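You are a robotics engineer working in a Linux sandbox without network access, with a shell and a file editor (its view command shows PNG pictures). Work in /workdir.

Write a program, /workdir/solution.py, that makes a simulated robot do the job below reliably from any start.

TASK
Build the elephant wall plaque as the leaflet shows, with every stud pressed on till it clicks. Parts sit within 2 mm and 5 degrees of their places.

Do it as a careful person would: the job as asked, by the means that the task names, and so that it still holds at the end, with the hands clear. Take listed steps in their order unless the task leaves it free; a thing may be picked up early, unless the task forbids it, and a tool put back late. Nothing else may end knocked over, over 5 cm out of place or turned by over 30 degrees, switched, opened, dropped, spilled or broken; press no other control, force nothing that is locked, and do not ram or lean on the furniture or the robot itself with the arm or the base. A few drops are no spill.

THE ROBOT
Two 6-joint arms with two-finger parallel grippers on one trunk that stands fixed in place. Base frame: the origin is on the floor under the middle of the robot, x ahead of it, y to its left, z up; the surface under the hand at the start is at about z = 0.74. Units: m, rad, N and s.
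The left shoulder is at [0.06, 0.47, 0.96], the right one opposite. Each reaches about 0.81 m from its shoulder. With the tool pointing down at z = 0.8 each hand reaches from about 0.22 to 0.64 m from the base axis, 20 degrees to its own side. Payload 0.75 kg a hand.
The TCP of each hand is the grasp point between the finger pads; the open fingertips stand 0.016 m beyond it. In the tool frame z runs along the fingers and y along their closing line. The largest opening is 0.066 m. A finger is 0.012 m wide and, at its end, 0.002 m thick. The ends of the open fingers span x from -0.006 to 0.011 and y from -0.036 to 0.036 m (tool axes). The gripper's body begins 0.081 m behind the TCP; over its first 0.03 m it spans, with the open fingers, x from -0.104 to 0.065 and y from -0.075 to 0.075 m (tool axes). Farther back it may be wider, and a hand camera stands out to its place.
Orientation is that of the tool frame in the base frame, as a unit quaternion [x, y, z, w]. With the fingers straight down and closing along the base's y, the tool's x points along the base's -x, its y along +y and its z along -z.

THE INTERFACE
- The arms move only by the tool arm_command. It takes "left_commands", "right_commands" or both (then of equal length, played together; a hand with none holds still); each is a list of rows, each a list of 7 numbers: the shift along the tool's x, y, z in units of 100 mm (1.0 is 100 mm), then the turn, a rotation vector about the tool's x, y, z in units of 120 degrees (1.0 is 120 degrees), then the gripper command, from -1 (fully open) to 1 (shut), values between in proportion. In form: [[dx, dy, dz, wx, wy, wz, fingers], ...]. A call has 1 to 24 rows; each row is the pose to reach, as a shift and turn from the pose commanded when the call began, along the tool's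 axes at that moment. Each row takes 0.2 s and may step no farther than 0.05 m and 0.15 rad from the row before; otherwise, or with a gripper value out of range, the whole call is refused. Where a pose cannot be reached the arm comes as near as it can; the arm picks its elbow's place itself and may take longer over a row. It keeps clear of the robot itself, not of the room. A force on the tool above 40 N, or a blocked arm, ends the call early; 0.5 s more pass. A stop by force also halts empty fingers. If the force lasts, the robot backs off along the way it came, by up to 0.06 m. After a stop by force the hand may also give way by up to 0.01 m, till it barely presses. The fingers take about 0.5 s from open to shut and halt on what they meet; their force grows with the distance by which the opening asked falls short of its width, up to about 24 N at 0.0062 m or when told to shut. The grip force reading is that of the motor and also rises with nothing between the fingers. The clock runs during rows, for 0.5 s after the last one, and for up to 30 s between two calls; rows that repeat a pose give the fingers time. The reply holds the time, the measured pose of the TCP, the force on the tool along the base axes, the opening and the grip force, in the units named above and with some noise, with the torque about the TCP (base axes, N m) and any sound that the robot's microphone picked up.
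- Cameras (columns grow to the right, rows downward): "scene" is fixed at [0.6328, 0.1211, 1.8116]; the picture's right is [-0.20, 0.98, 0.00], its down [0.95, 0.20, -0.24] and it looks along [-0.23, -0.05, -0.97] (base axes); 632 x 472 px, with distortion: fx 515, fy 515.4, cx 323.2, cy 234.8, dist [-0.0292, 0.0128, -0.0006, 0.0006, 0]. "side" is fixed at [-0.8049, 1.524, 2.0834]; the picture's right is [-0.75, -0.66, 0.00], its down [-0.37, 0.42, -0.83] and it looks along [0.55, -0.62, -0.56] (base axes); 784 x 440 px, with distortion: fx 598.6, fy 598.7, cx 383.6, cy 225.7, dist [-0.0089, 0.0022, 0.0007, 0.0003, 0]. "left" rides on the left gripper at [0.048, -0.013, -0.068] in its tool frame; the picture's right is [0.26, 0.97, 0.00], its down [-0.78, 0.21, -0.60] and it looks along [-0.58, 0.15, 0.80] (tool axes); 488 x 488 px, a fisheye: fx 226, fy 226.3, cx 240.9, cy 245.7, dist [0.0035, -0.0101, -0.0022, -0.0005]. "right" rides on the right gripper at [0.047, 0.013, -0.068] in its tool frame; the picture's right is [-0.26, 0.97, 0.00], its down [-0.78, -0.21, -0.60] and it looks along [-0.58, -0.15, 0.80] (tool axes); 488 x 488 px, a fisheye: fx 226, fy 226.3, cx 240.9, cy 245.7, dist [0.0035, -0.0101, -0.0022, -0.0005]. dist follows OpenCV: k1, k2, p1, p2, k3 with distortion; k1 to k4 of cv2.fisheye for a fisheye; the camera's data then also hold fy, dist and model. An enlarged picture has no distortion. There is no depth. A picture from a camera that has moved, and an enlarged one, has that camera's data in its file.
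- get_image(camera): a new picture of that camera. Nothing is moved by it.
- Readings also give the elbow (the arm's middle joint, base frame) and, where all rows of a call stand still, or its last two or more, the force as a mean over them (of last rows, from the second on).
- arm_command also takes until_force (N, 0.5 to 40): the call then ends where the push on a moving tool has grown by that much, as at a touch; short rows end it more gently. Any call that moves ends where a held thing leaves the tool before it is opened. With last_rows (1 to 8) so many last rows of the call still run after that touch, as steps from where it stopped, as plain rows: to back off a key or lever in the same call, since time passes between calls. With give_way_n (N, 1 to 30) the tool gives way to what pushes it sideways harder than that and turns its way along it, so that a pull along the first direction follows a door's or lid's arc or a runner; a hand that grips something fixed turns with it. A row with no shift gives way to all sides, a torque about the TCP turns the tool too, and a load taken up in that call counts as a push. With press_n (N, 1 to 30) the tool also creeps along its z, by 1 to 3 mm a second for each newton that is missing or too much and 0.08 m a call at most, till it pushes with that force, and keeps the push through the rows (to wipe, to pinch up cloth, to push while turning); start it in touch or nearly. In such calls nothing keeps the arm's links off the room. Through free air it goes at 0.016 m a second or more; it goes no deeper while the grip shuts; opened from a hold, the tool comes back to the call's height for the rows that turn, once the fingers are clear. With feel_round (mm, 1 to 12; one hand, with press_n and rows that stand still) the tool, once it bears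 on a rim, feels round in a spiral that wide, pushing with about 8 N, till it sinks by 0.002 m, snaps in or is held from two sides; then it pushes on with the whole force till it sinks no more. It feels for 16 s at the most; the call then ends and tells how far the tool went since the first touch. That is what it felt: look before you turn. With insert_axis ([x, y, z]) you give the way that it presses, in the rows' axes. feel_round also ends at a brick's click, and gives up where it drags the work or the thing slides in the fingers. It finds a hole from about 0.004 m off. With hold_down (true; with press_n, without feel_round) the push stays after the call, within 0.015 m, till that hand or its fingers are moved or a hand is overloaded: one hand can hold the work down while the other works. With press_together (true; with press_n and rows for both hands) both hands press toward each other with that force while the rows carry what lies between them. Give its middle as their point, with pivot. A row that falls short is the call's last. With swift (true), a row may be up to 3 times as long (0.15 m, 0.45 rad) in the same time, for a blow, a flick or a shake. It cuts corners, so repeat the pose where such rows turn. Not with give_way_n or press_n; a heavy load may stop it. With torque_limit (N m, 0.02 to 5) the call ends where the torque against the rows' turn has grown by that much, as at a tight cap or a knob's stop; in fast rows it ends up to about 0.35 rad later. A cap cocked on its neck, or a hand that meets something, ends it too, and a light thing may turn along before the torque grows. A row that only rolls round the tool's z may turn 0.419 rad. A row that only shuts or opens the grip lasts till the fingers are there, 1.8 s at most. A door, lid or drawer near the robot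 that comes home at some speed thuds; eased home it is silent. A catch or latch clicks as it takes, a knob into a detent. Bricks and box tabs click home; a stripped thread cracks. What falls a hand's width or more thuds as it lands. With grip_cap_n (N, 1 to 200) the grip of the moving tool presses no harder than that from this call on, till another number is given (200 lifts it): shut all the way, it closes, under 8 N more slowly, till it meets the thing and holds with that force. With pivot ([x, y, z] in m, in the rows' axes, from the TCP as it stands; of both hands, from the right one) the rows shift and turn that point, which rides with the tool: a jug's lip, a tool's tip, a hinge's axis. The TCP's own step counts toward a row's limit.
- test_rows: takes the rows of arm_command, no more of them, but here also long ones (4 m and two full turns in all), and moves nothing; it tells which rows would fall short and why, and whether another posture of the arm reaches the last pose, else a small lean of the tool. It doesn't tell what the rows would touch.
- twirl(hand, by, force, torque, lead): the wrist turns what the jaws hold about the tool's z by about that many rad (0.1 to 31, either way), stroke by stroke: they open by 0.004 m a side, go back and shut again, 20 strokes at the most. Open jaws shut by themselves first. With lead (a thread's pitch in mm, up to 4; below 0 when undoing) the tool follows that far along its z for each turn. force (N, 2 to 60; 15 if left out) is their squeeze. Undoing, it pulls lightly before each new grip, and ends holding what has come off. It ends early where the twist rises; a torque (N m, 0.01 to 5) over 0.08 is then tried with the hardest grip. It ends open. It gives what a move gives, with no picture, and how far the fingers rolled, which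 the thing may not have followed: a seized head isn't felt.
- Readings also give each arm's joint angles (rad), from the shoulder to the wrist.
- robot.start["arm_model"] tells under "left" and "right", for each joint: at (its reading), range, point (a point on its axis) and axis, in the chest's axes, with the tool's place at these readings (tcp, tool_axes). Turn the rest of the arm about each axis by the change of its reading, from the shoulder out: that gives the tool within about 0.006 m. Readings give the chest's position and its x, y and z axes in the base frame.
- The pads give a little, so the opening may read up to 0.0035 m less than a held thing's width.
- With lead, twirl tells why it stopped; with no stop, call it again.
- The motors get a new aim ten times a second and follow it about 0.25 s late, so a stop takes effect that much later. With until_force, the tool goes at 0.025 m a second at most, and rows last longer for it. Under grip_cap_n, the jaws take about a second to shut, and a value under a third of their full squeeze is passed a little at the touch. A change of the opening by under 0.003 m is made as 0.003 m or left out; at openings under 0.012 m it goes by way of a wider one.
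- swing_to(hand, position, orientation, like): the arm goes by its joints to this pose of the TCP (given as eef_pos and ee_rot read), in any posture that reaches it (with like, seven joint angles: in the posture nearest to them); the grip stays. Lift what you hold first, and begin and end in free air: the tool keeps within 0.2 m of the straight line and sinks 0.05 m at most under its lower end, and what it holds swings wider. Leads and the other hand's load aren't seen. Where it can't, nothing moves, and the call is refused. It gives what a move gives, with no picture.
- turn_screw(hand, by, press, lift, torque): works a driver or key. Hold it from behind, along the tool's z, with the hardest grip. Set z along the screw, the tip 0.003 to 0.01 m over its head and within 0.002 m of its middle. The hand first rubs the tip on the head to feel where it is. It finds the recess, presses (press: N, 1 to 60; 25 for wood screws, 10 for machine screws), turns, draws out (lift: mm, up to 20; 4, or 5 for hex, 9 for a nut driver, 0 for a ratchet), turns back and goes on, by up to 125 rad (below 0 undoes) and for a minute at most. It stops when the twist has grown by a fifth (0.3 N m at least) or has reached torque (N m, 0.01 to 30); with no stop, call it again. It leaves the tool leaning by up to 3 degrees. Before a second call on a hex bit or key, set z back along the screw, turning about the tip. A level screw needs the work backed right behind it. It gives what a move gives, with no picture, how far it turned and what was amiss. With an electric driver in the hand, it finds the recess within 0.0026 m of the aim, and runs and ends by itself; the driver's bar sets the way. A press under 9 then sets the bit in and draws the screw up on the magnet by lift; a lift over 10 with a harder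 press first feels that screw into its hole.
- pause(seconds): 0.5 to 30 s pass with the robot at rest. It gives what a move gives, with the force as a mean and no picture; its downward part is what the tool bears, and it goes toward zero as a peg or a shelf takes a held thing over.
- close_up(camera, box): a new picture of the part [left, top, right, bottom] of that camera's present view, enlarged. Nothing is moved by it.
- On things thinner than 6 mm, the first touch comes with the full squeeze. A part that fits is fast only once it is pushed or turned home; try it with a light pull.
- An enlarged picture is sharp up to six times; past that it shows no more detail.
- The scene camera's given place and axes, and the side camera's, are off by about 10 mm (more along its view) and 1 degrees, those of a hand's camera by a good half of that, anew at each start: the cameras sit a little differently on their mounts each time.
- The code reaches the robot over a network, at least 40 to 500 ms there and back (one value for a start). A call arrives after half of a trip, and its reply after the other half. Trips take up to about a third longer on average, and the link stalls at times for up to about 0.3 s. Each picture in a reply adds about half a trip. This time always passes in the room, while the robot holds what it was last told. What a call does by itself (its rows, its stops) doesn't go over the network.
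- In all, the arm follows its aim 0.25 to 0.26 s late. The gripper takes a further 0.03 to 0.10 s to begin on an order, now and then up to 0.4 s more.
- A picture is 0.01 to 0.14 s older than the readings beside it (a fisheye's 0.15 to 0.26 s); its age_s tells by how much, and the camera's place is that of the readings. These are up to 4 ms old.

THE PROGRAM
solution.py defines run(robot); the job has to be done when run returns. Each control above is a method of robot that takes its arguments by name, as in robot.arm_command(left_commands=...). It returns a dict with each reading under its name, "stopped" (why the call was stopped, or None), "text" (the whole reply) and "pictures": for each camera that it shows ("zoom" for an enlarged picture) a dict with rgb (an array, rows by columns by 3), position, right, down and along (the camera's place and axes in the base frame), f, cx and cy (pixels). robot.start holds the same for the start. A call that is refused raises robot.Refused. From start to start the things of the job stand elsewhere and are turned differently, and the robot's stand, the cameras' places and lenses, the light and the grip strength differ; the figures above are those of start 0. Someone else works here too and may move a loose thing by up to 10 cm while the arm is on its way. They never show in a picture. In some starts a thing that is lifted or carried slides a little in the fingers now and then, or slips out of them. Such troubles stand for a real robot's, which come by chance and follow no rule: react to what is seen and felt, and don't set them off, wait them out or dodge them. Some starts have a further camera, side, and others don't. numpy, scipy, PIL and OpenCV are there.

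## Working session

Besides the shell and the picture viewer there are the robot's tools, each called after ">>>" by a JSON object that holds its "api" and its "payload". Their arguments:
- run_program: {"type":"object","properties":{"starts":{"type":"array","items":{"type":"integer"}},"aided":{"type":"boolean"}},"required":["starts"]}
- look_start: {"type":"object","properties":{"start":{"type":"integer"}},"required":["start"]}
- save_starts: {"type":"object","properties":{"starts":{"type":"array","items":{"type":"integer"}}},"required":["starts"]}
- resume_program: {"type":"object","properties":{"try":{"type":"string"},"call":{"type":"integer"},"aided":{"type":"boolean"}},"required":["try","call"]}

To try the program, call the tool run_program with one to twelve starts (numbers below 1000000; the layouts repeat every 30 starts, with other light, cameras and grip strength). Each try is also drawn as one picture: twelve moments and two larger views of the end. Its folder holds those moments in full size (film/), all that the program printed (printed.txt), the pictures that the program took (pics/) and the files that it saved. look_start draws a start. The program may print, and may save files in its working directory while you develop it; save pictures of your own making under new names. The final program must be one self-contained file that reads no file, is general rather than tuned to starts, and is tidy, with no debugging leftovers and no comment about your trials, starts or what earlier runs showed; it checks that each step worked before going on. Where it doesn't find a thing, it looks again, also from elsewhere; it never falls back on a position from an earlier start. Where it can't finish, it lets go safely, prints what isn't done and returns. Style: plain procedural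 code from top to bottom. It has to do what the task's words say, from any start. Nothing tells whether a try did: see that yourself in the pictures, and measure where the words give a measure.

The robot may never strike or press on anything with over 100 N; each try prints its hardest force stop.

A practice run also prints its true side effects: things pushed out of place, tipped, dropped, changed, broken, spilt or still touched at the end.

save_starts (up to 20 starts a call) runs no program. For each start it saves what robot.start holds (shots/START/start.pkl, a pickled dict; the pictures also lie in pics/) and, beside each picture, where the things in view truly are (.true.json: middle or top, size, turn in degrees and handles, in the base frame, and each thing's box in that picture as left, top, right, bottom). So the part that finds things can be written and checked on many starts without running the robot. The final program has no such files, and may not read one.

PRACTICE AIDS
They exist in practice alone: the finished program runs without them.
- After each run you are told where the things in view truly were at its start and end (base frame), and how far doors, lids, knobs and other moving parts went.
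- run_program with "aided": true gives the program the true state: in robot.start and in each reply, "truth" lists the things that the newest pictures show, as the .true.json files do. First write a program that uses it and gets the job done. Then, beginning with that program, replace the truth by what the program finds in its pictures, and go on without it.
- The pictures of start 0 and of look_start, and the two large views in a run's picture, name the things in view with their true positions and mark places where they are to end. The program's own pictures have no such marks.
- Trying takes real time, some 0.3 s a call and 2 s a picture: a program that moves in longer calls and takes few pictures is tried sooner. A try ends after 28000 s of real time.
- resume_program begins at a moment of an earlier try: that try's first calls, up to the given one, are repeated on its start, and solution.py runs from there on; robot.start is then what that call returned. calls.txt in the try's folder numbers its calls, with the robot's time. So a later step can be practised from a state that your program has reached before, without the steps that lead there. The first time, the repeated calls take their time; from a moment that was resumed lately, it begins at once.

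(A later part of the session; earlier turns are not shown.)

>>> {"api": "run_program", "payload": {"starts": [84,85,86,87,88,89,114,115,116,117,118,119]}}

```text
start 84: the program ran to its end; ended at 1909 s after 1072 calls; force stops 0; side effects: none; picture: runs/066_start84/film.png
truly, at the start (base frame, m): elephant plaque middle [0.418, -0.028, 0.765], turned -99.0 degrees; elephant body middle [0.282, 0.296, 0.75], turned -90.0 degrees; elephant trunk middle [0.382, 0.358, 0.75], turned -90.0 degrees; red howdah middle [0.493, -0.299, 0.75], turned -87.0 degrees; elephant head middle [0.381, 0.234, 0.75], turned -90.0 degrees; saddle cloth middle [0.58, 0.247, 0.745], turned -27.0 degrees; elephant ear middle [0.65, 0.339, 0.745], turned -161.0 degrees; elephant leg middle [0.297, -0.29, 0.75], turned -87.0 degrees; elephant leg middle [0.299, -0.346, 0.75], turned -87.0 degrees; elephant leg middle [0.302, -0.402, 0.75], turned -87.0 degrees; elephant leg middle [0.304, -0.458, 0.75], turned -87.0 degrees; mirror stud middle [0.42, -0.286, 0.75], turned -87.0 degrees; mirror stud middle [0.462, -0.358, 0.75], turned 49.0 degrees; mirror stud middle [0.424, -0.374, 0.75], turned -87.0 degrees; mirror stud middle [0.426, -0.418, 0.75], turned -87.0 degrees; mirror stud middle [0.428, -0.46, 0.75], turned -87.0 degrees
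truly, at the end (base frame, m): elephant plaque middle [0.417, 0.005, 0.765], turned -99.0 degrees; elephant body middle [0.417, -0.034, 0.758], turned -99.0 degrees; elephant trunk middle [0.458, 0.097, 0.758], turned -99.0 degrees; red howdah middle [0.474, -0.044, 0.758], turned -98.0 degrees; elephant head middle [0.442, 0.056, 0.768], turned -99.0 degrees; saddle cloth middle [0.424, -0.036, 0.768], turned -99.0 degrees; elephant ear middle [0.436, 0.035, 0.778], turned -99.0 degrees; elephant leg middle [0.375, 0.041, 0.758], turned -108.0 degrees; elephant leg middle [0.358, -0.082, 0.758], turned -89.0 degrees; elephant leg middle [0.361, -0.043, 0.758], turned -97.0 degrees; elephant leg middle [0.368, 0.0, 0.758], turned -101.0 degrees; mirror stud middle [0.414, -0.054, 0.779], turned 142.0 degrees; mirror stud middle [0.446, 0.039, 0.789], turned -12.0 degrees; mirror stud middle [0.448, 0.115, 0.769], turned -55.0 degrees; mirror stud middle [0.42, -0.016, 0.779], turned -148.0 degrees; mirror stud middle [0.474, -0.044, 0.769], turned -150.0 degrees
The plaque is built.

start 85: the program ran to its end; ended at 1467 s after 1252 calls; force stops 0; side effects: none; picture: runs/066_start85/film.png
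truly, at the start (base frame, m): elephant plaque middle [0.392, 0.02, 0.765], turned -89.0 degrees; elephant body middle [0.269, 0.351, 0.75], turned -88.0 degrees; elephant trunk middle [0.367, 0.416, 0.75], turned -88.0 degrees; red howdah middle [0.485, -0.247, 0.75], turned 7.0 degrees; elephant head middle [0.371, 0.292, 0.75], turned -88.0 degrees; saddle cloth middle [0.492, 0.387, 0.75], turned -164.0 degrees; elephant ear middle [0.599, 0.287, 0.745], turned 21.0 degrees; elephant leg middle [0.279, -0.206, 0.75], turned -109.0 degrees; elephant leg middle [0.297, -0.269, 0.75], turned -90.0 degrees; elephant leg middle [0.297, -0.325, 0.75], turned -90.0 degrees; elephant leg middle [0.297, -0.381, 0.75], turned -90.0 degrees; mirror stud middle [0.437, -0.19, 0.75], turned -58.0 degrees; mirror stud middle [0.425, -0.226, 0.75], turned 5.0 degrees; mirror stud middle [0.439, -0.314, 0.75], turned 59.0 degrees; mirror stud middle [0.42, -0.346, 0.75], turned -90.0 degrees; mirror stud middle [0.42, -0.388, 0.75], turned -90.0 degrees
truly, at the end (base frame, m): elephant plaque middle [0.384, 0.025, 0.765], turned -92.0 degrees; elephant body middle [0.389, -0.013, 0.758], turned -92.0 degrees; elephant trunk middle [0.414, 0.122, 0.758], turned -92.0 degrees; red howdah middle [0.447, -0.015, 0.758], turned -91.0 degrees; elephant head middle [0.403, 0.079, 0.768], turned -91.0 degrees; saddle cloth middle [0.396, -0.014, 0.768], turned -92.0 degrees; elephant ear middle [0.399, 0.058, 0.778], turned -92.0 degrees; elephant leg middle [0.338, 0.056, 0.758], turned -100.0 degrees; elephant leg middle [0.336, -0.068, 0.758], turned -82.0 degrees; elephant leg middle [0.336, 0.015, 0.758], turned -94.0 degrees; elephant leg middle [0.335, -0.028, 0.758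], turned -90.0 degrees; mirror stud middle [0.447, -0.016, 0.769], turned -119.0 degrees; mirror stud middle [0.389, 0.005, 0.779], turned 128.0 degrees; mirror stud middle [0.388, -0.033, 0.779], turned 43.0 degrees; mirror stud middle [0.409, 0.063, 0.789], turned 68.0 degrees; mirror stud middle [0.402, 0.139, 0.769], turned 103.0 degrees
Trying again: the fingers don't get down beside the cloth.
Trying again: a tray's rim is in the way beside the cloth.
Trying again: a tray's rim is in the way beside the mirror stud.
Trying again: a tray's rim is in the way beside the mirror stud.
The plaque is built.

start 86: the program ran to its end; ended at 2883 s after 1756 calls; force stops 0; side effects: none; picture: runs/066_start86/film.png
truly, at the start (base frame, m): elephant plaque middle [0.497, 0.063, 0.765], turned 85.0 degrees; elephant body middle [0.346, 0.432, 0.75], turned -101.0 degrees; elephant trunk middle [0.456, 0.473, 0.75], turned -101.0 degrees; red howdah middle [0.558, -0.182, 0.75], turned -90.0 degrees; elephant head middle [0.432, 0.352, 0.75], turned -101.0 degrees; saddle cloth middle [0.574, 0.447, 0.75], turned 92.0 degrees; elephant ear middle [0.554, 0.36, 0.75], turned 164.0 degrees; elephant leg middle [0.363, -0.164, 0.75], turned -90.0 degrees; elephant leg middle [0.363, -0.22, 0.75], turned -90.0 degrees; elephant leg middle [0.363, -0.276, 0.75], turned -90.0 degrees; elephant leg middle [0.363, -0.332, 0.75], turned -90.0 degrees; mirror stud middle [0.475, -0.148, 0.75], turned -49.0 degrees; mirror stud middle [0.545, -0.274, 0.75], turned 40.0 degrees; mirror stud middle [0.505, -0.207, 0.75], turned -170.0 degrees; mirror stud middle [0.486, -0.298, 0.75], turned -90.0 degrees; mirror stud middle [0.486, -0.34, 0.75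], turned -90.0 degrees
truly, at the end (base frame, m): elephant plaque middle [0.455, 0.055, 0.765], turned 84.0 degrees; elephant body middle [0.453, 0.093, 0.758], turned 84.0 degrees; elephant trunk middle [0.419, -0.04, 0.758], turned 84.0 degrees; red howdah middle [0.395, 0.1, 0.758], turned 84.0 degrees; elephant head middle [0.433, 0.002, 0.768], turned 85.0 degrees; saddle cloth middle [0.446, 0.095, 0.768], turned 84.0 degrees; elephant ear middle [0.438, 0.023, 0.778], turned 84.0 degrees; elephant leg middle [0.51, 0.145, 0.758], turned 94.0 degrees; elephant leg middle [0.504, 0.062, 0.758], turned 82.0 degrees; elephant leg middle [0.499, 0.021, 0.758], turned 75.0 degrees; elephant leg middle [0.508, 0.105, 0.758], turned 86.0 degrees; mirror stud middle [0.451, 0.075, 0.779], turned -61.0 degrees; mirror stud middle [0.455, 0.113, 0.779], turned 166.0 degrees; mirror stud middle [0.427, 0.019, 0.789], turned -88.0 degrees; mirror stud middle [0.429, -0.057, 0.769], turned -80.0 degrees; mirror stud middle [0.395, 0.1, 0.769], turned -71.0 degrees
Trying again: the left arm didn't get to its goal (stopped in row 4 (left hand): the held thing left the tool; the commanded pose is now the measured one).
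Trying again: the yellow stud isn't where it was.
Trying again: the mirror stud isn't where it was.
Trying again: the mirror stud isn't where it was.
The plaque is built.

start 87: the program ran to its end; ended at 1494 s after 1188 calls; force stops 1, the hardest at 40 N; side effects: none; picture: runs/066_start87/film.png
truly, at the start (base frame, m): elephant plaque middle [0.479, -0.021, 0.765], turned -84.0 degrees; elephant body middle [0.351, 0.308, 0.75], turned -95.0 degrees; elephant trunk middle [0.456, 0.362, 0.75], turned -95.0 degrees; red howdah middle [0.545, -0.282, 0.75], turned -87.0 degrees; elephant head middle [0.446, 0.238, 0.75], turned -95.0 degrees; saddle cloth middle [0.56, 0.35, 0.75], turned -95.0 degrees; elephant ear middle [0.521, 0.205, 0.75], turned 19.0 degrees; elephant leg middle [0.349, -0.274, 0.75], turned -87.0 degrees; elephant leg middle [0.351, -0.33, 0.75], turned -87.0 degrees; elephant leg middle [0.354, -0.386, 0.75], turned -87.0 degrees; elephant leg middle [0.356, -0.442, 0.75], turned -87.0 degrees; mirror stud middle [0.474, -0.343, 0.75], turned 171.0 degrees; mirror stud middle [0.437, -0.277, 0.75], turned -132.0 degrees; mirror stud middle [0.475, -0.304, 0.75], turned -6.0 degrees; mirror stud middle [0.478, -0.401, 0.75], turned -87.0 degrees; mirror stud middle [0.48, -0.443, 0.75], turned -87.0 degrees
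truly, at the end (base frame, m): elephant plaque middle [0.455, 0.004, 0.765], turned -84.0 degrees; elephant body middle [0.465, -0.033, 0.758], turned -84.0 degrees; elephant trunk middle [0.471, 0.104, 0.758], turned -84.0 degrees; red howdah middle [0.523, -0.027, 0.758], turned -84.0 degrees; elephant head middle [0.466, 0.06, 0.768], turned -83.0 degrees; saddle cloth middle [0.472, -0.033, 0.768], turned -84.0 degrees; elephant ear middle [0.465, 0.039, 0.778], turned -83.0 degrees; elephant leg middle [0.414, -0.056, 0.758], turned -81.0 degrees; elephant leg middle [0.409, -0.013, 0.758], turned -85.0 degrees; elephant leg middle [0.421, -0.095, 0.758], turned -73.0 degrees; elephant leg middle [0.405, 0.028, 0.758], turned -92.0 degrees; mirror stud middle [0.475, 0.045, 0.789], turned 135.0 degrees; mirror stud middle [0.468, -0.053, 0.779], turned 164.0 degrees; mirror stud middle [0.463, -0.015, 0.779], turned 14.0 degrees; mirror stud middle [0.456, 0.119, 0.769], turned -108.0 degrees; mirror stud middle [0.523, -0.027, 0.769], turned -139.0 degrees
The plaque is built.

start 88: the program ran to its end; ended at 4906 s after 3613 calls; force stops 0; side effects: none; picture: runs/066_start88/film.png
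truly, at the start (base frame, m): elephant plaque middle [0.385, 0.023, 0.765], turned -82.0 degrees; elephant body middle [0.233, 0.35, 0.75], turned -84.0 degrees; elephant trunk middle [0.326, 0.423, 0.75], turned -84.0 degrees; red howdah middle [0.426, -0.223, 0.75], turned -83.0 degrees; elephant head middle [0.339, 0.299, 0.75], turned -84.0 degrees; saddle cloth middle [0.586, 0.31, 0.745], turned -119.0 degrees; elephant ear middle [0.415, 0.311, 0.75], turned 151.0 degrees; elephant leg middle [0.23, -0.229, 0.75], turned -83.0 degrees; elephant leg middle [0.237, -0.285, 0.75], turned -83.0 degrees; elephant leg middle [0.244, -0.341, 0.75], turned -83.0 degrees; elephant leg middle [0.25, -0.396, 0.75], turned -83.0 degrees; mirror stud middle [0.353, -0.216, 0.75], turned -83.0 degrees; mirror stud middle [0.414, -0.281, 0.75], turned -163.0 degrees; mirror stud middle [0.363, -0.304, 0.75], turned -83.0 degrees; mirror stud middle [0.369, -0.347, 0.75], turned -83.0 degrees; mirror stud middle [0.374, -0.389, 0.75], turned -83.0 degrees
truly, at the end (base frame, m): elephant plaque middle [0.385, 0.022, 0.765], turned -82.0 degrees; elephant body middle [0.396, -0.015, 0.758], turned -82.0 degrees; elephant trunk middle [0.398, 0.122, 0.758], turned -82.0 degrees; red howdah middle [0.453, -0.008, 0.758], turned -82.0 degrees; elephant head middle [0.394, 0.078, 0.768], turned -82.0 degrees; saddle cloth middle [0.403, -0.015, 0.768], turned -82.0 degrees; elephant ear middle [0.394, 0.056, 0.778], turned -82.0 degrees; elephant leg middle [0.353, -0.078, 0.758], turned -73.0 degrees; elephant leg middle [0.346, -0.04, 0.758], turned -80.0 degrees; elephant leg middle [0.334, 0.045, 0.758], turned -91.0 degrees; elephant leg middle [0.34, 0.004, 0.758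], turned -84.0 degrees; mirror stud middle [0.404, 0.063, 0.789], turned -164.0 degrees; mirror stud middle [0.399, -0.035, 0.779], turned -157.0 degrees; mirror stud middle [0.383, 0.137, 0.769], turned -49.0 degrees; mirror stud middle [0.394, 0.003, 0.779], turned -59.0 degrees; mirror stud middle [0.454, -0.008, 0.769], turned -139.0 degrees
Trying again: the black stud doesn't sit at its place.
Trying again: the black stud isn't where it was.
Trying again: the black stud isn't where it was.
Trying again: the black stud isn't where it was.
Trying again: the black stud isn't where it was.
Trying again: the black stud isn't where it was.
Trying again: the black stud isn't where it was.
Trying again: the black stud isn't where it was.
Trying again: the black stud isn't where it was.
Trying again: the black stud isn't where it was.
Trying again: no hand can bring the black stud to its place.
Trying again: the black stud isn't where it was.
Trying again: the black stud isn't where it was.
Trying again: the black stud isn't where it was.
Not fitted: black stud.

start 89: the program ran to its end; ended at 1545 s after 1221 calls; force stops 0; side effects: none; picture: runs/066_start89/film.png
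truly, at the start (base frame, m): elephant plaque middle [0.502, 0.013, 0.765], turned -103.0 degrees; elephant body middle [0.366, 0.362, 0.75], turned -97.0 degrees; elephant trunk middle [0.473, 0.412, 0.75], turned -97.0 degrees; red howdah middle [0.599, -0.231, 0.75], turned -87.0 degrees; elephant head middle [0.458, 0.289, 0.75], turned -97.0 degrees; saddle cloth middle [0.577, 0.396, 0.75], turned -97.0 degrees; elephant ear middle [0.585, 0.298, 0.75], turned -145.0 degrees; elephant leg middle [0.403, -0.223, 0.75], turned -87.0 degrees; elephant leg middle [0.406, -0.279, 0.75], turned -87.0 degrees; elephant leg middle [0.408, -0.335, 0.75], turned -87.0 degrees; elephant leg middle [0.411, -0.391, 0.75], turned -87.0 degrees; mirror stud middle [0.48, -0.219, 0.75], turned 56.0 degrees; mirror stud middle [0.529, -0.263, 0.75], turned -87.0 degrees; mirror stud middle [0.599, -0.317, 0.75], turned 21.0 degrees; mirror stud middle [0.533, -0.351, 0.75], turned -87.0 degrees; mirror stud middle [0.535, -0.392, 0.75], turned -87.0 degrees
truly, at the end (base frame, m): elephant plaque middle [0.468, 0.017, 0.765], turned -106.0 degrees; elephant body middle [0.463, -0.021, 0.758], turned -106.0 degrees; elephant trunk middle [0.52, 0.103, 0.758], turned -106.0 degrees; red howdah middle [0.519, -0.038, 0.758], turned -107.0 degrees; elephant head middle [0.499, 0.065, 0.768], turned -106.0 degrees; saddle cloth middle [0.47, -0.024, 0.768], turned -106.0 degrees; elephant ear middle [0.491, 0.044, 0.778], turned -105.0 degrees; elephant leg middle [0.407, -0.023, 0.758], turned -104.0 degrees; elephant leg middle [0.431, 0.058, 0.758], turned -115.0 degrees; elephant leg middle [0.398, -0.062, 0.758], turned -96.0 degrees; elephant leg middle [0.419, 0.019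, 0.758], turned -108.0 degrees; mirror stud middle [0.468, -0.004, 0.779], turned 60.0 degrees; mirror stud middle [0.519, -0.039, 0.769], turned 17.0 degrees; mirror stud middle [0.502, 0.047, 0.789], turned 20.0 degrees; mirror stud middle [0.458, -0.041, 0.779], turned -127.0 degrees; mirror stud middle [0.513, 0.122, 0.769], turned 108.0 degrees
Trying again: a tray's rim is in the way beside the yellow stud.
Trying again: the mirror stud isn't where it was.
The plaque is built.

start 114: the program ran to its end; ended at 1371 s after 1124 calls; force stops 1, the hardest at 40 N; side effects: none; picture: runs/066_start114/film.png
truly, at the start (base frame, m): elephant plaque middle [0.418, -0.028, 0.765], turned -99.0 degrees; elephant body middle [0.282, 0.296, 0.75], turned -90.0 degrees; elephant trunk middle [0.382, 0.358, 0.75], turned -90.0 degrees; red howdah middle [0.493, -0.299, 0.75], turned -87.0 degrees; elephant head middle [0.381, 0.234, 0.75], turned -90.0 degrees; saddle cloth middle [0.58, 0.247, 0.745], turned -27.0 degrees; elephant ear middle [0.65, 0.339, 0.745], turned -161.0 degrees; elephant leg middle [0.297, -0.29, 0.75], turned -87.0 degrees; elephant leg middle [0.299, -0.346, 0.75], turned -87.0 degrees; elephant leg middle [0.302, -0.402, 0.75], turned -87.0 degrees; elephant leg middle [0.304, -0.458, 0.75], turned -87.0 degrees; mirror stud middle [0.42, -0.286, 0.75], turned -87.0 degrees; mirror stud middle [0.462, -0.358, 0.75], turned 49.0 degrees; mirror stud middle [0.424, -0.374, 0.75], turned -87.0 degrees; mirror stud middle [0.426, -0.418, 0.75], turned -87.0 degrees; mirror stud middle [0.428, -0.46, 0.75], turned -87.0 degrees
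truly, at the end (base frame, m): elephant plaque middle [0.418, 0.003, 0.765], turned -99.0 degrees; elephant body middle [0.418, -0.035, 0.758], turned -99.0 degrees; elephant trunk middle [0.459, 0.096, 0.758], turned -98.0 degrees; red howdah middle [0.475, -0.045, 0.758], turned -100.0 degrees; elephant head middle [0.443, 0.054, 0.768], turned -99.0 degrees; saddle cloth middle [0.425, -0.037, 0.768], turned -99.0 degrees; elephant ear middle [0.436, 0.034, 0.778], turned -99.0 degrees; elephant leg middle [0.376, 0.039, 0.758], turned -107.0 degrees; elephant leg middle [0.359, -0.084, 0.758], turned -88.0 degrees; elephant leg middle [0.362, -0.045, 0.758], turned -97.0 degrees; elephant leg middle [0.369, -0.001, 0.758], turned -101.0 degrees; mirror stud middle [0.475, -0.045, 0.769], turned -98.0 degrees; mirror stud middle [0.421, -0.017, 0.779], turned -13.0 degrees; mirror stud middle [0.415, -0.055, 0.779], turned -72.0 degrees; mirror stud middle [0.447, 0.037, 0.789], turned -91.0 degrees; mirror stud middle [0.449, 0.114, 0.769], turned -164.0 degrees
The plaque is built.

start 115: the program ran to its end; ended at 1741 s after 1480 calls; force stops 0; side effects: none; picture: runs/066_start115/film.png
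truly, at the start (base frame, m): elephant plaque middle [0.392, 0.02, 0.765], turned -89.0 degrees; elephant body middle [0.269, 0.351, 0.75], turned -88.0 degrees; elephant trunk middle [0.367, 0.416, 0.75], turned -88.0 degrees; red howdah middle [0.485, -0.247, 0.75], turned 7.0 degrees; elephant head middle [0.371, 0.292, 0.75], turned -88.0 degrees; saddle cloth middle [0.492, 0.387, 0.75], turned -164.0 degrees; elephant ear middle [0.599, 0.287, 0.745], turned 21.0 degrees; elephant leg middle [0.279, -0.206, 0.75], turned -109.0 degrees; elephant leg middle [0.297, -0.269, 0.75], turned -90.0 degrees; elephant leg middle [0.297, -0.325, 0.75], turned -90.0 degrees; elephant leg middle [0.297, -0.381, 0.75], turned -90.0 degrees; mirror stud middle [0.437, -0.19, 0.75], turned -58.0 degrees; mirror stud middle [0.425, -0.226, 0.75], turned 5.0 degrees; mirror stud middle [0.439, -0.314, 0.75], turned 59.0 degrees; mirror stud middle [0.42, -0.346, 0.75], turned -90.0 degrees; mirror stud middle [0.42, -0.388, 0.75], turned -90.0 degrees
truly, at the end (base frame, m): elephant plaque middle [0.346, 0.086, 0.772], turned -105.0 degrees; elephant body middle [0.342, 0.048, 0.763], turned -105.0 degrees; elephant trunk middle [0.396, 0.174, 0.768], turned -105.0 degrees; red howdah middle [0.398, 0.032, 0.762], turned -106.0 degrees; elephant head middle [0.376, 0.134, 0.776], turned -104.0 degrees; saddle cloth middle [0.348, 0.045, 0.773], turned -105.0 degrees; elephant ear middle [0.367, 0.114, 0.786], turned -105.0 degrees; elephant leg middle [0.286, 0.045, 0.763], turned -103.0 degrees; elephant leg middle [0.308, 0.127, 0.766], turned -114.0 degrees; elephant leg middle [0.278, 0.006, 0.761], turned -95.0 degrees; elephant leg middle [0.297, 0.087, 0.765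], turned -107.0 degrees; mirror stud middle [0.398, 0.032, 0.773], turned -111.0 degrees; mirror stud middle [0.346, 0.065, 0.785], turned 116.0 degrees; mirror stud middle [0.337, 0.028, 0.783], turned -179.0 degrees; mirror stud middle [0.388, 0.193, 0.779], turned -87.0 degrees; mirror stud middle [0.379, 0.116, 0.797], turned -97.0 degrees
Trying again: the body sits too badly in the fingers.
Trying again: the body can't be laid down there.
Trying again: the body can't be laid down there.
Trying again: the body can't be laid down there.
Trying again: the body sits too badly in the fingers.
Trying again: the left arm didn't get to its goal (stopped in row 5 (left hand): the held thing left the tool; the commanded pose is now the measured one).
Trying again: a tray's rim is in the way beside the cloth.
Trying again: a tray's rim is in the way beside the mirror stud.
The plaque is built.

start 116: the program ran to its end; ended at 2091 s after 1503 calls; force stops 0; side effects: none; picture: runs/066_start116/film.png
truly, at the start (base frame, m): elephant plaque middle [0.497, 0.063, 0.765], turned 85.0 degrees; elephant body middle [0.346, 0.432, 0.75], turned -101.0 degrees; elephant trunk middle [0.456, 0.473, 0.75], turned -101.0 degrees; red howdah middle [0.558, -0.182, 0.75], turned -90.0 degrees; elephant head middle [0.432, 0.352, 0.75], turned -101.0 degrees; saddle cloth middle [0.574, 0.447, 0.75], turned 92.0 degrees; elephant ear middle [0.554, 0.36, 0.75], turned 164.0 degrees; elephant leg middle [0.362, -0.165, 0.75], turned -90.0 degrees; elephant leg middle [0.362, -0.221, 0.75], turned -90.0 degrees; elephant leg middle [0.362, -0.277, 0.75], turned -90.0 degrees; elephant leg middle [0.362, -0.333, 0.75], turned -90.0 degrees; mirror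 stud middle [0.475, -0.148, 0.75], turned -49.0 degrees; mirror stud middle [0.545, -0.274, 0.75], turned 40.0 degrees; mirror stud middle [0.505, -0.207, 0.75], turned -170.0 degrees; mirror stud middle [0.486, -0.298, 0.75], turned -90.0 degrees; mirror stud middle [0.486, -0.34, 0.75], turned -90.0 degrees
truly, at the end (base frame, m): elephant plaque middle [0.462, 0.058, 0.765], turned 87.0 degrees; elephant body middle [0.458, 0.097, 0.758], turned 87.0 degrees; elephant trunk middle [0.43, -0.037, 0.758], turned 87.0 degrees; red howdah middle [0.4, 0.101, 0.758], turned 87.0 degrees; elephant head middle [0.442, 0.005, 0.768], turned 87.0 degrees; saddle cloth middle [0.451, 0.098, 0.768], turned 87.0 degrees; elephant ear middle [0.446, 0.026, 0.778], turned 86.0 degrees; elephant leg middle [0.51, 0.067, 0.758], turned 85.0 degrees; elephant leg middle [0.507, 0.026, 0.758], turned 78.0 degrees; elephant leg middle [0.513, 0.151, 0.758], turned 96.0 degrees; elephant leg middle [0.513, 0.111, 0.758], turned 88.0 degrees; mirror stud middle [0.459, 0.116, 0.779], turned 140.0 degrees; mirror stud middle [0.457, 0.079, 0.779], turned 141.0 degrees; mirror stud middle [0.441, -0.055, 0.769], turned -123.0 degrees; mirror stud middle [0.4, 0.101, 0.769], turned -113.0 degrees; mirror stud middle [0.436, 0.022, 0.789], turned -87.0 degrees
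Trying again: the yellow stud isn't where it was.
Trying again: the mirror stud sits too badly in the fingers.
Trying again: the fingers don't get down beside the mirror stud.
The plaque is built.

start 117: the program ran to its end; ended at 1472 s after 1145 calls; force stops 0; side effects: none; picture: runs/066_start117/film.png
truly, at the start (base frame, m): elephant plaque middle [0.479, -0.021, 0.765], turned -84.0 degrees; elephant body middle [0.351, 0.308, 0.75], turned -95.0 degrees; elephant trunk middle [0.456, 0.362, 0.75], turned -95.0 degrees; red howdah middle [0.545, -0.282, 0.75], turned -87.0 degrees; elephant head middle [0.446, 0.238, 0.75], turned -95.0 degrees; saddle cloth middle [0.56, 0.35, 0.75], turned -95.0 degrees; elephant ear middle [0.521, 0.205, 0.75], turned 19.0 degrees; elephant leg middle [0.349, -0.274, 0.75], turned -87.0 degrees; elephant leg middle [0.351, -0.33, 0.75], turned -87.0 degrees; elephant leg middle [0.354, -0.386, 0.75], turned -87.0 degrees; elephant leg middle [0.356, -0.442, 0.75], turned -87.0 degrees; mirror stud middle [0.474, -0.343, 0.75], turned 171.0 degrees; mirror stud middle [0.437, -0.277, 0.75], turned -132.0 degrees; mirror stud middle [0.475, -0.304, 0.75], turned -6.0 degrees; mirror stud middle [0.478, -0.401, 0.75], turned -87.0 degrees; mirror stud middle [0.48, -0.443, 0.75], turned -87.0 degrees
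truly, at the end (base frame, m): elephant plaque middle [0.458, 0.002, 0.765], turned -84.0 degrees; elephant body middle [0.467, -0.035, 0.758], turned -84.0 degrees; elephant trunk middle [0.474, 0.102, 0.758], turned -84.0 degrees; red howdah middle [0.526, -0.03, 0.758], turned -83.0 degrees; elephant head middle [0.469, 0.058, 0.768], turned -85.0 degrees; saddle cloth middle [0.475, -0.035, 0.768], turned -83.0 degrees; elephant ear middle [0.468, 0.036, 0.778], turned -85.0 degrees; elephant leg middle [0.416, -0.058, 0.758], turned -83.0 degrees; elephant leg middle [0.412, -0.014, 0.758], turned -86.0 degrees; elephant leg middle [0.422, -0.097, 0.758], turned -74.0 degrees; elephant leg middle [0.408, 0.027, 0.758], turned -93.0 degrees; mirror stud middle [0.478, 0.042, 0.789], turned 106.0 degrees; mirror stud middle [0.525, -0.03, 0.769], turned -152.0 degrees; mirror stud middle [0.469, -0.055, 0.779], turned -29.0 degrees; mirror stud middle [0.46, 0.117, 0.769], turned -136.0 degrees; mirror stud middle [0.466, -0.017, 0.779], turned -130.0 degrees
The plaque is built.

start 118: the program ran to its end; ended at 1810 s after 1333 calls; force stops 0; side effects: none; picture: runs/066_start118/film.png
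truly, at the start (base frame, m): elephant plaque middle [0.385, 0.023, 0.765], turned -82.0 degrees; elephant body middle [0.233, 0.35, 0.75], turned -84.0 degrees; elephant trunk middle [0.326, 0.423, 0.75], turned -84.0 degrees; red howdah middle [0.426, -0.223, 0.75], turned -83.0 degrees; elephant head middle [0.339, 0.299, 0.75], turned -84.0 degrees; saddle cloth middle [0.586, 0.31, 0.745], turned -119.0 degrees; elephant ear middle [0.415, 0.311, 0.75], turned 151.0 degrees; elephant leg middle [0.23, -0.229, 0.75], turned -83.0 degrees; elephant leg middle [0.237, -0.285, 0.75], turned -83.0 degrees; elephant leg middle [0.244, -0.341, 0.75], turned -83.0 degrees; elephant leg middle [0.25, -0.396, 0.75], turned -83.0 degrees; mirror stud middle [0.353, -0.216, 0.75], turned -83.0 degrees; mirror stud middle [0.414, -0.281, 0.75], turned -163.0 degrees; mirror stud middle [0.363, -0.304, 0.75], turned -83.0 degrees; mirror stud middle [0.369, -0.347, 0.75], turned -83.0 degrees; mirror stud middle [0.374, -0.389, 0.75], turned -83.0 degrees
truly, at the end (base frame, m): elephant plaque middle [0.362, 0.027, 0.765], turned -86.0 degrees; elephant body middle [0.37, -0.01, 0.758], turned -86.0 degrees; elephant trunk middle [0.381, 0.127, 0.758], turned -86.0 degrees; red howdah middle [0.428, -0.007, 0.758], turned -86.0 degrees; elephant head middle [0.375, 0.083, 0.768], turned -86.0 degrees; saddle cloth middle [0.377, -0.01, 0.768], turned -87.0 degrees; elephant ear middle [0.373, 0.061, 0.778], turned -86.0 degrees; elephant leg middle [0.313, 0.054, 0.758], turned -95.0 degrees; elephant leg middle [0.318, -0.031, 0.758], turned -84.0 degrees; elephant leg middle [0.315, 0.012, 0.758], turned -88.0 degrees; elephant leg middle [0.323, -0.07, 0.758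], turned -76.0 degrees; mirror stud middle [0.428, -0.007, 0.769], turned 176.0 degrees; mirror stud middle [0.369, 0.008, 0.779], turned 149.0 degrees; mirror stud middle [0.383, 0.067, 0.789], turned -158.0 degrees; mirror stud middle [0.368, 0.142, 0.769], turned 178.0 degrees; mirror stud middle [0.372, -0.03, 0.779], turned 161.0 degrees
Trying again: the body has slipped.
Trying again: the left arm didn't get to its goal (stopped in row 5 (left hand): the held thing left the tool; the commanded pose is now the measured one).
The plaque is built.

start 119: the program ran to its end; ended at 1889 s after 1247 calls; force stops 0; side effects: none; picture: runs/066_start119/film.png
truly, at the start (base frame, m): elephant plaque middle [0.502, 0.013, 0.765], turned -103.0 degrees; elephant body middle [0.366, 0.362, 0.75], turned -97.0 degrees; elephant trunk middle [0.473, 0.412, 0.75], turned -97.0 degrees; red howdah middle [0.599, -0.232, 0.75], turned -87.0 degrees; elephant head middle [0.458, 0.289, 0.75], turned -97.0 degrees; saddle cloth middle [0.577, 0.395, 0.75], turned -97.0 degrees; elephant ear middle [0.585, 0.298, 0.75], turned -145.0 degrees; elephant leg middle [0.403, -0.223, 0.75], turned -87.0 degrees; elephant leg middle [0.406, -0.279, 0.75], turned -87.0 degrees; elephant leg middle [0.408, -0.335, 0.75], turned -87.0 degrees; elephant leg middle [0.411, -0.391, 0.75], turned -87.0 degrees; mirror stud middle [0.48, -0.219, 0.75], turned 56.0 degrees; mirror stud middle [0.529, -0.263, 0.75], turned -87.0 degrees; mirror stud middle [0.599, -0.317, 0.75], turned 21.0 degrees; mirror stud middle [0.533, -0.351, 0.75], turned -87.0 degrees; mirror stud middle [0.534, -0.393, 0.75], turned -87.0 degrees
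truly, at the end (base frame, m): elephant plaque middle [0.467, 0.021, 0.765], turned -105.0 degrees; elephant body middle [0.463, -0.018, 0.758], turned -105.0 degrees; elephant trunk middle [0.517, 0.109, 0.758], turned -104.0 degrees; red howdah middle [0.519, -0.033, 0.758], turned -105.0 degrees; elephant head middle [0.497, 0.069, 0.768], turned -105.0 degrees; saddle cloth middle [0.469, -0.02, 0.768], turned -105.0 degrees; elephant ear middle [0.488, 0.049, 0.778], turned -105.0 degrees; elephant leg middle [0.399, -0.06, 0.758], turned -95.0 degrees; elephant leg middle [0.429, 0.061, 0.758], turned -114.0 degrees; elephant leg middle [0.418, 0.021, 0.758], turned -106.0 degrees; elephant leg middle [0.407, -0.021, 0.758], turned -103.0 degrees; mirror stud middle [0.468, 0.0, 0.779], turned -11.0 degrees; mirror stud middle [0.5, 0.052, 0.789], turned 138.0 degrees; mirror stud middle [0.458, -0.037, 0.779], turned 31.0 degrees; mirror stud middle [0.509, 0.128, 0.769], turned 151.0 degrees; mirror stud middle [0.519, -0.033, 0.769], turned -78.0 degrees
Trying again: a tray's rim is in the way beside the yellow stud.
The plaque is built.
```

```bash
cd /workdir && ls runs/066_start115 runs/066_start115/film && ls runs/066_start115/pics | wc -l && ls runs/066_start88/pics | wc -l && head -5 runs/066_start115/calls.txt && wc -l src/*.py
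```

```text
runs/066_start115:
calls.txt
film
film.png
pics
printed.txt
solution.py

runs/066_start115/film:
00_0s.png
01_56s.png
02_111s.png
03_186s.png
04_284s.png
05_436s.png
06_601s.png
07_794s.png
08_979s.png
09_1208s.png
10_1490s.png
11_1741s.png
940
4558
1 4.9 s arm_command
2 6.7 s arm_command
3 10.7 s arm_command
4 10.7 s get_image
5 13.4 s arm_command
    12 src/s0_head.py
   280 src/s1_models.py
   222 src/s2_vision.py
   124 src/s3_kin.py
   242 src/s4_move.py
   468 src/s5_look.py
   171 src/s6_plan.py
   585 src/s7_work.py
    57 src/s9_run.py
  2161 total
```

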